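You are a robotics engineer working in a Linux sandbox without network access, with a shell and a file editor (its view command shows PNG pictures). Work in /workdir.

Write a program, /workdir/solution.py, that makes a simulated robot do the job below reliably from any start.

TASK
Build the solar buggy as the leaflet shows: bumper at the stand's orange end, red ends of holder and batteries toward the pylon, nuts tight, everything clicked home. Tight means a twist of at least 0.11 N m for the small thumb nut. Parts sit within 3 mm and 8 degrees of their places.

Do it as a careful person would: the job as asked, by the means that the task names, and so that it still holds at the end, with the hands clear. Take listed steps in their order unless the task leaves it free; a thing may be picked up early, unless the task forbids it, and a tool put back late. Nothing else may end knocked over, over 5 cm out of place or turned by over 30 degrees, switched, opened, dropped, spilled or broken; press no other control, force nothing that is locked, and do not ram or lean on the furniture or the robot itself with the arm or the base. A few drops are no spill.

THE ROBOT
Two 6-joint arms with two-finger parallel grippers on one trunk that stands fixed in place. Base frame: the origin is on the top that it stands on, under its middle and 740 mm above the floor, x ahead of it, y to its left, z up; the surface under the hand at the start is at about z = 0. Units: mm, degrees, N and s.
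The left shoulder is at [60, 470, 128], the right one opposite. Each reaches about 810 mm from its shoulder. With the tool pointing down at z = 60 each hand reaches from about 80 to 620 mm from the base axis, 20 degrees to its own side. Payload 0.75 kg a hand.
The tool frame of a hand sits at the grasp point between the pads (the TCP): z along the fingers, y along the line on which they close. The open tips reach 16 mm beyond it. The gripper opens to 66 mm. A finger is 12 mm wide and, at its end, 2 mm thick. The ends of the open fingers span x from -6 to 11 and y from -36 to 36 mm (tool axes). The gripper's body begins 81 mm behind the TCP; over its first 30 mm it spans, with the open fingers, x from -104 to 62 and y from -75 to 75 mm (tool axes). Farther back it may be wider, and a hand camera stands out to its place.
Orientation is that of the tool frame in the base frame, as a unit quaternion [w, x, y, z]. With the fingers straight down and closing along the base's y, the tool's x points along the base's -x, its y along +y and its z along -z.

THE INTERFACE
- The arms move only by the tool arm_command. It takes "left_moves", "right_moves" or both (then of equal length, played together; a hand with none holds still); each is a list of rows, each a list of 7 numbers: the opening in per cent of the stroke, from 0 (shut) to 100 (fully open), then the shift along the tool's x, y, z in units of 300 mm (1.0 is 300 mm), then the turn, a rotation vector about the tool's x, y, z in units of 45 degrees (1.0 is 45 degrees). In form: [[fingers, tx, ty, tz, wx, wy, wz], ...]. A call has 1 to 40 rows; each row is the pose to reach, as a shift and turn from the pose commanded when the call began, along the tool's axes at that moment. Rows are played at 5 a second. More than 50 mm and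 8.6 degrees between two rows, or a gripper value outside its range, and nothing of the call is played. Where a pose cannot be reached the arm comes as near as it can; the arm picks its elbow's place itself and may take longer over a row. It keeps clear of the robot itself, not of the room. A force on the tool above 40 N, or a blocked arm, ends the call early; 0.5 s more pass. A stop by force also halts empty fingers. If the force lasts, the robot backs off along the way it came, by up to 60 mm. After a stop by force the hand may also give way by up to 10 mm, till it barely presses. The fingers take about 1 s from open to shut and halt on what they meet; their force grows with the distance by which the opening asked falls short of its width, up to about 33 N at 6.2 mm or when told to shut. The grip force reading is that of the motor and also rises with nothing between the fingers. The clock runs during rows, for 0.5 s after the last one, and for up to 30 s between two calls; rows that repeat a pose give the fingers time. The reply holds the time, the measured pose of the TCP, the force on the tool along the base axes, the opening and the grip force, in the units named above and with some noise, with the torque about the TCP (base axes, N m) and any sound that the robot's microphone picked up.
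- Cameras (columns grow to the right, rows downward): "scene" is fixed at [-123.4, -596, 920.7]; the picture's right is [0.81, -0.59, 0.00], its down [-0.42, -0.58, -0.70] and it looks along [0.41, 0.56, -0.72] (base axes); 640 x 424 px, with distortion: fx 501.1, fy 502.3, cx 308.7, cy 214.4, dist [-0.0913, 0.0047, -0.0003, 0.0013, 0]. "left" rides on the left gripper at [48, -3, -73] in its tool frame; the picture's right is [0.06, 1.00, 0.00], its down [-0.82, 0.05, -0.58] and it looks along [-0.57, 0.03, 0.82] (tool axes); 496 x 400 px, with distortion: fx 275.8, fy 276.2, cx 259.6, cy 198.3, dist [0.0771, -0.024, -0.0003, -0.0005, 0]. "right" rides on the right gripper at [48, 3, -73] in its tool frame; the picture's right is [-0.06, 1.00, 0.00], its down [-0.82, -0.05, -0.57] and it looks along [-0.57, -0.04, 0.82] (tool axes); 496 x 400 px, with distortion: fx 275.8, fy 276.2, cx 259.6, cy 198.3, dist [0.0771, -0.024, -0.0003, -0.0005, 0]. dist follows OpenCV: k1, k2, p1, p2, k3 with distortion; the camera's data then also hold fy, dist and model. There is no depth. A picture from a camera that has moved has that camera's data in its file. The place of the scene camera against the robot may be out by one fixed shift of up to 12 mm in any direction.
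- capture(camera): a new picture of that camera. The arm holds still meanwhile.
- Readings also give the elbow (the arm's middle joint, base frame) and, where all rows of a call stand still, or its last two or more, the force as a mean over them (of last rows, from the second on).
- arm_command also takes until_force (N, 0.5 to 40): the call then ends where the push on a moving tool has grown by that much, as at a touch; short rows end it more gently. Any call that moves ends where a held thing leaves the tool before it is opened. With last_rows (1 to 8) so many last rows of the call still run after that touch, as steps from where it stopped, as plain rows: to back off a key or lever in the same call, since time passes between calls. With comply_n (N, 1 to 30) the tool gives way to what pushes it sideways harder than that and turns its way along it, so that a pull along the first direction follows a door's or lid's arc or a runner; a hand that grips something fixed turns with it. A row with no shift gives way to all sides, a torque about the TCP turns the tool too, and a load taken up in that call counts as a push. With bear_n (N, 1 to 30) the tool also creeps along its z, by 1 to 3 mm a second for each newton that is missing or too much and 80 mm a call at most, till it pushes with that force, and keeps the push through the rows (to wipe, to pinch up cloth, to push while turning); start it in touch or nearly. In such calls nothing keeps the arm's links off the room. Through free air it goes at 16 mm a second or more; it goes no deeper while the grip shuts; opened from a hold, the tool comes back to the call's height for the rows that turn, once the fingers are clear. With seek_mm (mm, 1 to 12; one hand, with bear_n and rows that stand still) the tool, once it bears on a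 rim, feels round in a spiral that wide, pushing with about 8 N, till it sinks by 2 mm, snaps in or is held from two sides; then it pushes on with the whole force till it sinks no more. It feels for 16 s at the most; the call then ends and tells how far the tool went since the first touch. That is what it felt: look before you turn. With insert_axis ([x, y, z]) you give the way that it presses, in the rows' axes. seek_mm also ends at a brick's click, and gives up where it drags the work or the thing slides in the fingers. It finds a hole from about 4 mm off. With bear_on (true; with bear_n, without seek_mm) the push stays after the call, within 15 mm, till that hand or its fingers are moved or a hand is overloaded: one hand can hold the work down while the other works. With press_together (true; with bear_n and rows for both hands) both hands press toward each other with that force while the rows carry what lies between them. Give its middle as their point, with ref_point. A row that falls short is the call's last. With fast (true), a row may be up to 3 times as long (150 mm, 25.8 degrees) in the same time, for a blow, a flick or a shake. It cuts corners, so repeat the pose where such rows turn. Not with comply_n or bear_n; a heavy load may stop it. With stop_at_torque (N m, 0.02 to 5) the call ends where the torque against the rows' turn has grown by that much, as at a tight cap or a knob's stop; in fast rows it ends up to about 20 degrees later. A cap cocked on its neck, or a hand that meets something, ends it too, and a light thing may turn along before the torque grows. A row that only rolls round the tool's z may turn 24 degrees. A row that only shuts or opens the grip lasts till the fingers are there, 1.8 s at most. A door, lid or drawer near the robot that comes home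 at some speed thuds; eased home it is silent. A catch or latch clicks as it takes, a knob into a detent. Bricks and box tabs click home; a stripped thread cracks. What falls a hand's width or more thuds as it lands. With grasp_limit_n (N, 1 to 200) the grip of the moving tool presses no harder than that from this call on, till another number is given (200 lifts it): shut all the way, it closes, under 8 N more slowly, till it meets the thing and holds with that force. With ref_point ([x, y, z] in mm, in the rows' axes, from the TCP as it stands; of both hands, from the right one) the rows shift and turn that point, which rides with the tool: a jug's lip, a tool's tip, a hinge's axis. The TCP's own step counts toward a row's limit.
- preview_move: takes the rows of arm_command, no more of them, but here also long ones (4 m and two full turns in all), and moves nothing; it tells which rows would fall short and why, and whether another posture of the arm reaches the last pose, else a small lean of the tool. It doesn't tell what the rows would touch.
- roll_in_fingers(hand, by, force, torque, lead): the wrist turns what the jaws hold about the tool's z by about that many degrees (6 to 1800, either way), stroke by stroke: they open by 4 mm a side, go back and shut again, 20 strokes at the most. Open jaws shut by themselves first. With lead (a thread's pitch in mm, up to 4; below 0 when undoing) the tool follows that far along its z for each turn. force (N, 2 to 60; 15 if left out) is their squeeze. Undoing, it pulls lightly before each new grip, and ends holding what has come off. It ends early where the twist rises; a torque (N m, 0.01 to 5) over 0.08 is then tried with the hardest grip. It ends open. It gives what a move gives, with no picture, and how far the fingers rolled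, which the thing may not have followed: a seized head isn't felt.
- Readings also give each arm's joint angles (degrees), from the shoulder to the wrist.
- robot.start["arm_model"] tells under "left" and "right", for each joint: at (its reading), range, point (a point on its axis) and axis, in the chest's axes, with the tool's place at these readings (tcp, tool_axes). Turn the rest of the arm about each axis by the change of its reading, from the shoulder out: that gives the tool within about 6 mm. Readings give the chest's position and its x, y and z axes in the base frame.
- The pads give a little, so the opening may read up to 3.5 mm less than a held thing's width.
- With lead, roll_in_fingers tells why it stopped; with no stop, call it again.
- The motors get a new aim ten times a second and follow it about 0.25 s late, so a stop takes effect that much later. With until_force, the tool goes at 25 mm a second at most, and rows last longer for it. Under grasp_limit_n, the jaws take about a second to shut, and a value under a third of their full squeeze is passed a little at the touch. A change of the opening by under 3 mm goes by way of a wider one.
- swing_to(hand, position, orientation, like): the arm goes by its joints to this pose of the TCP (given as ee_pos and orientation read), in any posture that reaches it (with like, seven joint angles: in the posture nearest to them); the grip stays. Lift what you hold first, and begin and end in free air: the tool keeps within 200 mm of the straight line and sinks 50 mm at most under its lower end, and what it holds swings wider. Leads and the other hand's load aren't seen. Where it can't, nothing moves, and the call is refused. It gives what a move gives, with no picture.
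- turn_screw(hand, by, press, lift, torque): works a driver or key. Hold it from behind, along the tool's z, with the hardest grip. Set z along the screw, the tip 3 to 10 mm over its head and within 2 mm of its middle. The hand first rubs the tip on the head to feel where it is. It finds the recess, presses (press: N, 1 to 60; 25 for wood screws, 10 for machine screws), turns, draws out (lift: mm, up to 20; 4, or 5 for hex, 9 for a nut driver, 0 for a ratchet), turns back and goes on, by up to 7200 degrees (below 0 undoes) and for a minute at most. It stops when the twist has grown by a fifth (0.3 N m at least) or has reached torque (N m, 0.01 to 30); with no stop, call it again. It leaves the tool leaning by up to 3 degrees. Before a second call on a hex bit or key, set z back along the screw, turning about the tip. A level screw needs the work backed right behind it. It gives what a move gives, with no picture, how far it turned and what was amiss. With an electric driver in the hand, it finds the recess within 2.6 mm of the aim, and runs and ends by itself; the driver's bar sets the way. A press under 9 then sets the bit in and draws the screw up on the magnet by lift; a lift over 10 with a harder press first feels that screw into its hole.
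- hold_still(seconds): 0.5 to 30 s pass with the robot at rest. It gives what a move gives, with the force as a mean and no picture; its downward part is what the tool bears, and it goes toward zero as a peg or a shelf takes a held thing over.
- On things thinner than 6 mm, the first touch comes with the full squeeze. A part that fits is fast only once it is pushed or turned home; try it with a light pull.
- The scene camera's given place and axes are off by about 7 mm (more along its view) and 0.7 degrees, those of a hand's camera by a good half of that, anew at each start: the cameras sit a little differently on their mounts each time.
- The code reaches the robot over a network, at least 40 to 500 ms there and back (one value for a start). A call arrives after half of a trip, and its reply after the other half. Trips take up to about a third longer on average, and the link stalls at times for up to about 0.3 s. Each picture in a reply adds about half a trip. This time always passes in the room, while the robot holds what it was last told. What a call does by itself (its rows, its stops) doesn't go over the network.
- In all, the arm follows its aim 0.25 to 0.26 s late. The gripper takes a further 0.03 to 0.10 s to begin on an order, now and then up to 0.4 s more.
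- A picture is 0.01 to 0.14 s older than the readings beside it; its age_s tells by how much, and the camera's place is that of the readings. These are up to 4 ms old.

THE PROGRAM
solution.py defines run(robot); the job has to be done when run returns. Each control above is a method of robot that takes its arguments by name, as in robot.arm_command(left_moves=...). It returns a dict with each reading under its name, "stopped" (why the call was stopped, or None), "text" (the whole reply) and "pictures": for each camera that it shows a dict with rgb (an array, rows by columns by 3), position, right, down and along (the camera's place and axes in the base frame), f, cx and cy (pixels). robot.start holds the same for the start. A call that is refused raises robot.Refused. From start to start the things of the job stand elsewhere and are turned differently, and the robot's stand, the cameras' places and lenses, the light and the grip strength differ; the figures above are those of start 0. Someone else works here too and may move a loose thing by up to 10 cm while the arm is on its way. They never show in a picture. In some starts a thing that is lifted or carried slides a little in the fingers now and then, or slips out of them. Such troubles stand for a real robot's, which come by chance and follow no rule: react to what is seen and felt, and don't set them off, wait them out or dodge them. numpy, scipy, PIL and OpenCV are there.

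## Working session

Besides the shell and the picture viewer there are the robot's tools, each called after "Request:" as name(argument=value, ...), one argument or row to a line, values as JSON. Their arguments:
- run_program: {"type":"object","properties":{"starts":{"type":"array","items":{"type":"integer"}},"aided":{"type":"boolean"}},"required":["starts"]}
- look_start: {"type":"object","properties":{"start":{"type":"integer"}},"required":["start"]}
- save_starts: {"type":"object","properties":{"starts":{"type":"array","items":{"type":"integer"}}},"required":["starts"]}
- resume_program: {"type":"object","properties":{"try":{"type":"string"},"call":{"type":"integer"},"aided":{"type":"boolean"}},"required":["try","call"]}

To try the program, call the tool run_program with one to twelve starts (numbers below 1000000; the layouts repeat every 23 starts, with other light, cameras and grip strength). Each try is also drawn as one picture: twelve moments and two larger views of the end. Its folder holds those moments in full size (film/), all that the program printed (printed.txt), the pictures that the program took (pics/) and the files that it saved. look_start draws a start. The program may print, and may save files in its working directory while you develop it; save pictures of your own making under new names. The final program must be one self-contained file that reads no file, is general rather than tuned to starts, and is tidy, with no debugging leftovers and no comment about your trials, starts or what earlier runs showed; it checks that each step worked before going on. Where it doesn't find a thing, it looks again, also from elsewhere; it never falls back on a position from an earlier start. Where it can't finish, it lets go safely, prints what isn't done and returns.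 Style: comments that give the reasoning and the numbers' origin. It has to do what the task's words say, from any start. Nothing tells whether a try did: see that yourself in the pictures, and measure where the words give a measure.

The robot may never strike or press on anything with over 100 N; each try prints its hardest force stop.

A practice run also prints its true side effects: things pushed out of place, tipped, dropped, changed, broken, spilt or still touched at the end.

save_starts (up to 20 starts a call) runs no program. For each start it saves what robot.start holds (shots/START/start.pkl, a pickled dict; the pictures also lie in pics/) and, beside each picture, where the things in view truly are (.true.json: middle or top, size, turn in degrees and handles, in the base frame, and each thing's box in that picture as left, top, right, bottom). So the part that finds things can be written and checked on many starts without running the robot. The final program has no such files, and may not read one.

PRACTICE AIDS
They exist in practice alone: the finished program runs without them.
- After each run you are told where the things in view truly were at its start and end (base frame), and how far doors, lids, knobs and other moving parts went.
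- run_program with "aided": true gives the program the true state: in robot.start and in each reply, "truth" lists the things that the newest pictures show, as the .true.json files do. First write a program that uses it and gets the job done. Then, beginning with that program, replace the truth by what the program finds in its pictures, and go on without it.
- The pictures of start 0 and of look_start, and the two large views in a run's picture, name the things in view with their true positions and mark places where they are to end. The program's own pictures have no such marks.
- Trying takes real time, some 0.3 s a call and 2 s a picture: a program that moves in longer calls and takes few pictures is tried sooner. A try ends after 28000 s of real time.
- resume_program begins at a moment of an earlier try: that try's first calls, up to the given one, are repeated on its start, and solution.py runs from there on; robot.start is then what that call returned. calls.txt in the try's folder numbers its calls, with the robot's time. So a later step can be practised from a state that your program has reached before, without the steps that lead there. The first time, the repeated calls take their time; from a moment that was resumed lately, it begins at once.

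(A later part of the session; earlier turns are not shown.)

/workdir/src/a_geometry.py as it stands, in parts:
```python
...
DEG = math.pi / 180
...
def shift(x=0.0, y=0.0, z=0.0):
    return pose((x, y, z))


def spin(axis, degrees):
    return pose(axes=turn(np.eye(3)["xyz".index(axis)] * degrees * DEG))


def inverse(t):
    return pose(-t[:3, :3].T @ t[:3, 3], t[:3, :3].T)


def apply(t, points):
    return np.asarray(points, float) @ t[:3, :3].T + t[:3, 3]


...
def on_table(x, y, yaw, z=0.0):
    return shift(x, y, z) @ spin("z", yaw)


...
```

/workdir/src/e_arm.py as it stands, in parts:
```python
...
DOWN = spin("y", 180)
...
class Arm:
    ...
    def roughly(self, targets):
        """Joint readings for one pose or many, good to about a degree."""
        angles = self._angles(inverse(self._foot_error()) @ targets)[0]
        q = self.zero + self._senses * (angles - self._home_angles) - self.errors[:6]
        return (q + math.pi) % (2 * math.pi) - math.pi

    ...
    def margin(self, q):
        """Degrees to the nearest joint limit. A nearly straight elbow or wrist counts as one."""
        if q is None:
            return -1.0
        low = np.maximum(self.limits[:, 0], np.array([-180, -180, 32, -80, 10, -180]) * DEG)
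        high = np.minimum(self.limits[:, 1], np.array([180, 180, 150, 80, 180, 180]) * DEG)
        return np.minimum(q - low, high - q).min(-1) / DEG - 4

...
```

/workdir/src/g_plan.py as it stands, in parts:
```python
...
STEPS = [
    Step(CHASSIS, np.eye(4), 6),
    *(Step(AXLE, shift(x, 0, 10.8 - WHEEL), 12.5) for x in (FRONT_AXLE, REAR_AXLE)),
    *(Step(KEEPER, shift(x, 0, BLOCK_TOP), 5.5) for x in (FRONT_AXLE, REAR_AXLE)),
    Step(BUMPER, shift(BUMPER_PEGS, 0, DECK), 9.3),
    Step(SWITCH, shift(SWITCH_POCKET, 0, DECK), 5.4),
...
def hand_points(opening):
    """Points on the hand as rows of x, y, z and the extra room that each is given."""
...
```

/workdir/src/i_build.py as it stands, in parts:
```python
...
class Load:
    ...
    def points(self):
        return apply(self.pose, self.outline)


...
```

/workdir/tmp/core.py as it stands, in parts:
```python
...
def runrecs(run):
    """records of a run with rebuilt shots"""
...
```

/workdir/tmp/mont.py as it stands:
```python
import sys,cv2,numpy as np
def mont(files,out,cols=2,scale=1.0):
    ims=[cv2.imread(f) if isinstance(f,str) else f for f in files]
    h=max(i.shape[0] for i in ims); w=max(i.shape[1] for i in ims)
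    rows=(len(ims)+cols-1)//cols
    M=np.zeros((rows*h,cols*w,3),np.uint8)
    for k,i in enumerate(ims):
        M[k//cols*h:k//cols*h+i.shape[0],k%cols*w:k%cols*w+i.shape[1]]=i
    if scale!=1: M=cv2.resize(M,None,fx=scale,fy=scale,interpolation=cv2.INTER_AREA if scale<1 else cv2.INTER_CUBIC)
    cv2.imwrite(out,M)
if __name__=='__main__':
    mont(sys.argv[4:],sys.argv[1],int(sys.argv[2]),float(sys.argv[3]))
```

View /workdir/tmp/m.png

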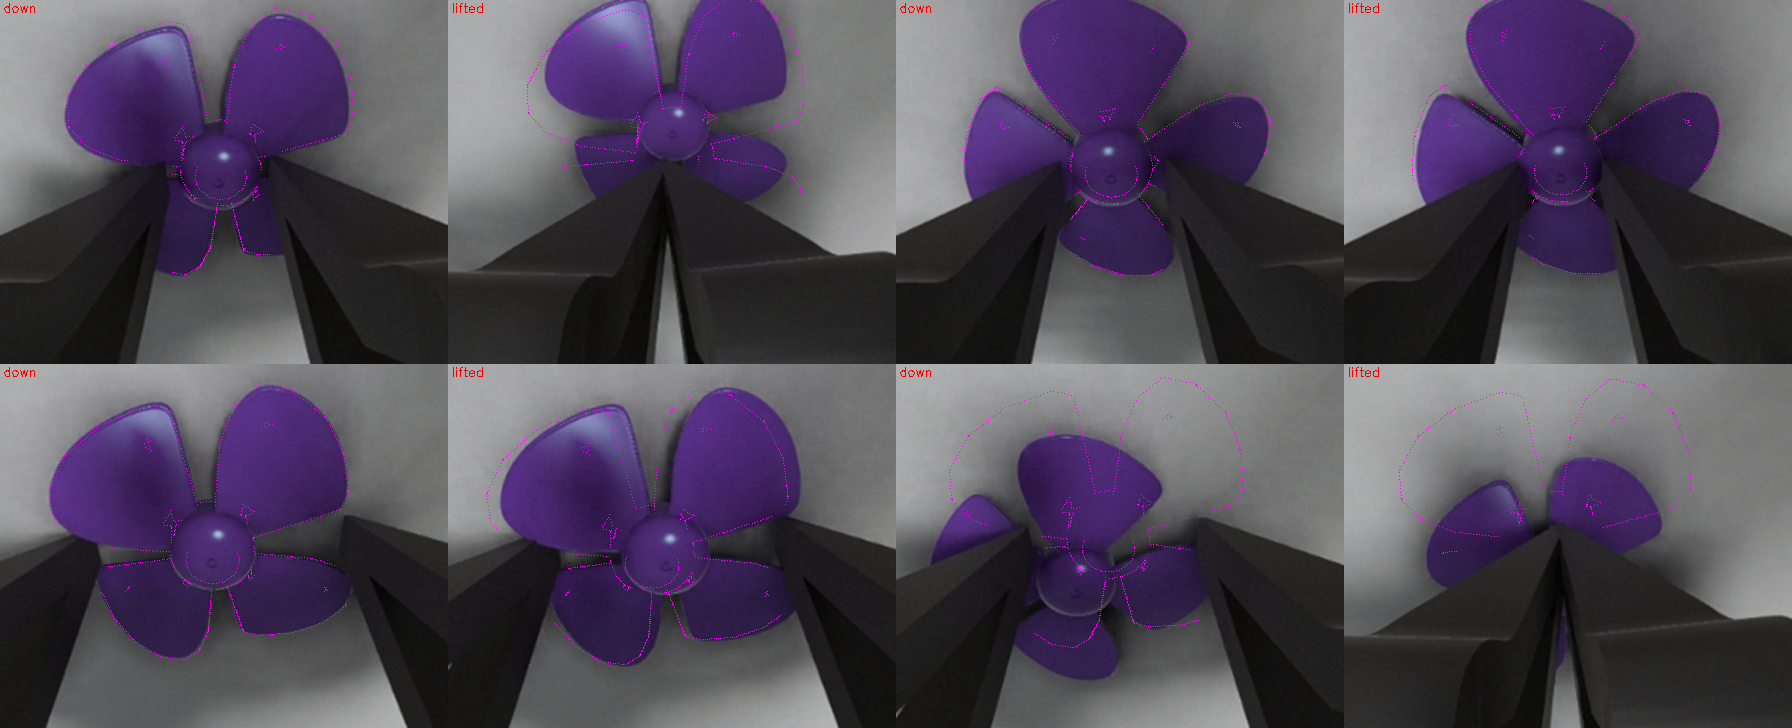

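```bash
cd /workdir/tmp && cat > y8.py <<'EOF'
from core import *
b,R=runrecs('015');L,Rt=b.arms
print(L.limits/DEG, 'wrist to tcp',apply(inverse(L.home),L.points[4]))
for sx,sy in ((334,-13),(284,-107),(346,40),(285,38),(340,-65)):
    F=on_table(sx,sy,-90,20)@STEPS[-1].seat
    for arm in b.arms:
      row=[]
      for lean in (0,10,20,30,40,50):
        best=(-99,)
        for az in range(0,360,15):
            for flip in (0,180):
              for roll in (range(0,1) if lean else range(0,1)):
                T=F@shift(z=8)@spin('z',az)@spin('y',lean)@DOWN@spin('z',flip)@shift(z=-16)
                q=arm.roughly(T);m=min(arm.margin(q),arm.margin(arm.roughly(shift(y=35)@T)));hp=hand_points(24);zc=(apply(T,hp[:,:3])[:,2]-hp[:,3]).min()
                if zc>3 and m>best[0]:best=(round(float(m)),az,flip,(q/DEG).round().astype(int).tolist(),round(zc))
        row.append((lean,*best))
      print(sx,sy,arm.name,*[r for r in row if r[1]>-15],sep='\n    ')
EOF
python3 y8.py
```

```text
[[-175.  175.]
 [-104.   70.]
 [   2.  178.]
 [-175.  175.]
 [-105.  126.]
 [-175.  175.]] wrist to tcp [  -0.     -0.   -199.72]
334
    -13
    left
    (30, -3, 45, 180, [30, 26, 107, 79, 70, 99], 4)
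    (40, 11, 30, 180, [33, 21, 104, 65, 63, 100], 34)
    (50, 26, 15, 180, [38, 16, 103, 49, 55, 105], 74)
334
    -13
    right
284
    -107
    left
    (30, -11, 45, 180, [45, 28, 103, 87, 60, 102], 4)
    (40, 8, 15, 0, [51, 20, 103, 67, 41, -81], 81)
    (50, 27, 15, 0, [52, 22, 95, 47, 47, -62], 83)
284
    -107
    right
346
    40
    left
    (20, -10, 60, 0, [21, 27, 115, 86, 80, -81], 9)
    (30, 2, 45, 0, [23, 24, 111, 74, 75, -84], 30)
    (40, 14, 30, 0, [26, 19, 108, 62, 68, -85], 62)
    (50, 27, 15, 180, [31, 13, 108, 49, 58, 98], 74)
346
    40
    right
285
    38
    left
    (20, -14, 60, 0, [25, 21, 128, 90, 77, -88], 9)
    (30, -3, 45, 180, [27, 17, 124, 79, 71, 91], 4)
    (40, 10, 30, 0, [31, 11, 121, 66, 63, -88], 62)
    (50, 22, 15, 180, [37, 5, 120, 52, 52, 99], 74)
285
    38
    right
340
    -65
    left
    (30, -4, 30, 180, [37, 26, 103, 80, 58, 92], 13)
    (40, 11, 30, 180, [38, 27, 95, 65, 61, 106], 34)
    (50, 27, 15, 180, [43, 23, 93, 47, 54, 112], 74)
340
    -65
    right
```

```bash
cd /workdir && sed -i 's/\[-180, -180, 32, -80, 10, -180\]/[-180, -180, 32, -140, 10, -180]/; s/\[180, 180, 150, 80, 180, 180\]/[180, 180, 150, 140, 180, 180]/' src/e_arm.py && cd tmp && sed -i 's/for lean in (0,10,20,30,40,50)/for lean in (0,10,20)/; s/if zc>3 and m>best\[0\]:best=(round(float(m)),/m=min(m,12)+zc\/100\n                if zc>3 and m>best[0]:best=(float(m),/' y8.py && python3 y8.py | grep -vE "^ *-?[0-9]+$"
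```

```text
[[-175.  175.]
 [-104.   70.]
 [   2.  178.]
 [-175.  175.]
 [-105.  126.]
 [-175.  175.]] wrist to tcp [  -0.     -0.   -199.72]
    left
    (0, 12.113666666666667, 90, 0, [33, 29, 126, 119, 77, -69], 11)
    (10, 12.356109639865238, 0, 0, [33, 22, 127, 113, 64, -151], 36)
    (20, 12.518118062992937, 0, 0, [34, 16, 125, 103, 53, -140], 52)
    right
    left
    (0, 0.8047641620278021, 180, 180, [50, 31, 121, 135, 68, -161], 21)
    (10, 12.113666666666667, 90, 0, [46, 33, 114, 121, 71, -64], 11)
    (20, 12.518118062992937, 0, 0, [52, 20, 119, 118, 42, -142], 52)
    right
    left
    (0, 12.113666666666667, 90, 0, [23, 27, 130, 110, 81, -69], 11)
    (10, 12.356109639865238, 0, 0, [24, 20, 130, 105, 69, -151], 36)
    (20, 12.518118062992937, 0, 0, [25, 14, 128, 96, 59, -141], 52)
    right
    left
    (0, 2.103218687265711, 180, 180, [29, 23, 141, 117, 82, -167], 21)
    (10, 9.548854397404835, 90, 0, [26, 26, 134, 104, 84, -71], 11)
    (20, 12.155958925424313, 45, 0, [26, 17, 130, 91, 72, -100], 16)
    right
    left
    (0, 12.210333333333333, 0, 0, [39, 32, 118, 124, 71, -157], 21)
    (10, 12.356109639865238, 0, 0, [39, 26, 118, 117, 59, -149], 36)
    (20, 12.518118062992937, 0, 0, [41, 21, 116, 106, 48, -137], 52)
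    right
```

```bash
cd /workdir && grep -E "^[0-9]+ (down|pressed|opened|off|=====)" runs/014_start0/log.txt | cut -c1-110; awk '/^#.*bear_n/{c++} c==4{print; if(++k>24) exit}' runs/014_start0/raw.txt | grep -vE "^(left|chest)" | cut -c1-250
```

```text
50 ===== 0 chassis t 100 real 93
66 down [ 0.38 -0.08  1.41] [ 0.4 -0.6  2.3]
67 pressed [0.41 0.55 0.71] [ 2.2  1.6 12.4] 57.50
68 opened [0.09 0.63 5.82] 66.00
70 ===== 1 axle t 171 real 141
92 off [ 0.49  0.06 16.6 ] [-0.1   0.1   0.13]
93 down [-0.39  0.73  1.01] [ 0.2 -0.8  2.7]
94 pressed [-0.19  1.23 -1.84] [-2.1 -5.4 12.7] 10.50
95 opened [ 0.32 -0.94  0.3 ] 21.40
97 ===== 2 axle t 235 real 195
114 off [ 0.48 -0.04 16.4 ] [-0.31  0.8   0.26]
115 down [-0.53  0.12  0.18] [ 0.4 -0.2  3.5]
116 pressed [ 0.09 -0.58 -0.86] [-2.9  3.8 12.3] 10.50
117 opened [-0.01 -0.44 -0.4 ] 18.50
119 ===== 3 keeper t 293 real 245
136 opened [0.59 0.17 1.73] 35.70
157 off [0.81 0.3  8.13] [-0.62 -0.37 -0.09]
160 off [0.38 0.23 8.28] [-0.37  0.07  0.43]
161 down [0.68 0.83 3.63] [ 1.8  1.9 10.2]
162 pressed [1.   0.78 3.08] [ 0.5  0.2 13.7] 23.00
163 opened [-1.99  0.25  5.25] 35.90
165 ===== 4 keeper t 408 real 328
186 opened [-0.34  0.32 -0.08] 66.00
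205 off [ 1.09 -0.08 11.19] [ 1.67 -1.5   0.44]
210 off [ 0.58 -0.15  6.81] [-0.19 -0.32  0.2 ]
213 off [-0.39  0.33  8.71] [ 0.14  0.78 -0.08]
214 down [0.58 0.16 4.58] [-0.5  3.3  6.3]
215 pressed [ 0.78 -0.56  4.12] [ 1.1  2.5 13.8] 23.00
216 opened [0.29 0.3  0.  ] 35.90
218 ===== 5 bumper t 544 real 409
235 opened [-0.28  0.72  1.47] 25.80
254 off [-0.05 -0.39 11.29] [-0.03  5.11 -0.61]
255 down [0.83 1.43 2.32] [-5.8 -6.4  2.4]
256 pressed [1.28 1.72 1.95] [ -5.7 -11.8  13.3] 55.30
257 opened [-0.8   0.68  1.24] 56.80
259 ===== 6 switch t 642 real 465
279 off [ 0.03 -0.03  5.59] [ 0.38  3.36 -0.01]
280 down [ 0.22 -0.01  4.84] [3.7 4.7 5.3]
281 pressed [0.66 0.06 4.72] [-2.2 -0.6 15.1] 20.70
282 opened [-0.27 -4.45 -0.09] 33.80
284 ===== 7 holder t 703 real 502
301 opened [ 0.51  0.85 -0.26] 26.90
#162 arm_command {'bear_n': 12} [('right_moves', 12, [0.0, 0.0, 0.0, 0.0, 0.0, 0.0, 0.0])]
time_s: 403.2
right_ee_pos: [329.6, -93.7, 55.4]
right_orientation: [-0.035, 0.998, -0.048, 0.01]
right_force: [0.5, 0.2, 13.7]
right_mean force: [1.64, 0.36, 13.95]
right_ft_torque: [-0.59, 0.16, 0.04]
right_finger_gap: 23.0
right_grip_force: 32.2
right_joint angles: [53.8, 23.9, 0.0, 90.5, 1.4, 61.7, -121.3]
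right_elbow: [163.9, -328.0, 378.0]
right joints allow a turn about the tool's z of: [290.0, -50.0]
#163 arm_command {} [('right_moves', 3, [54.545, 0.0, 0.0, 0.0, 0.0, 0.0, 0.0])]
time_s: 404.9
```

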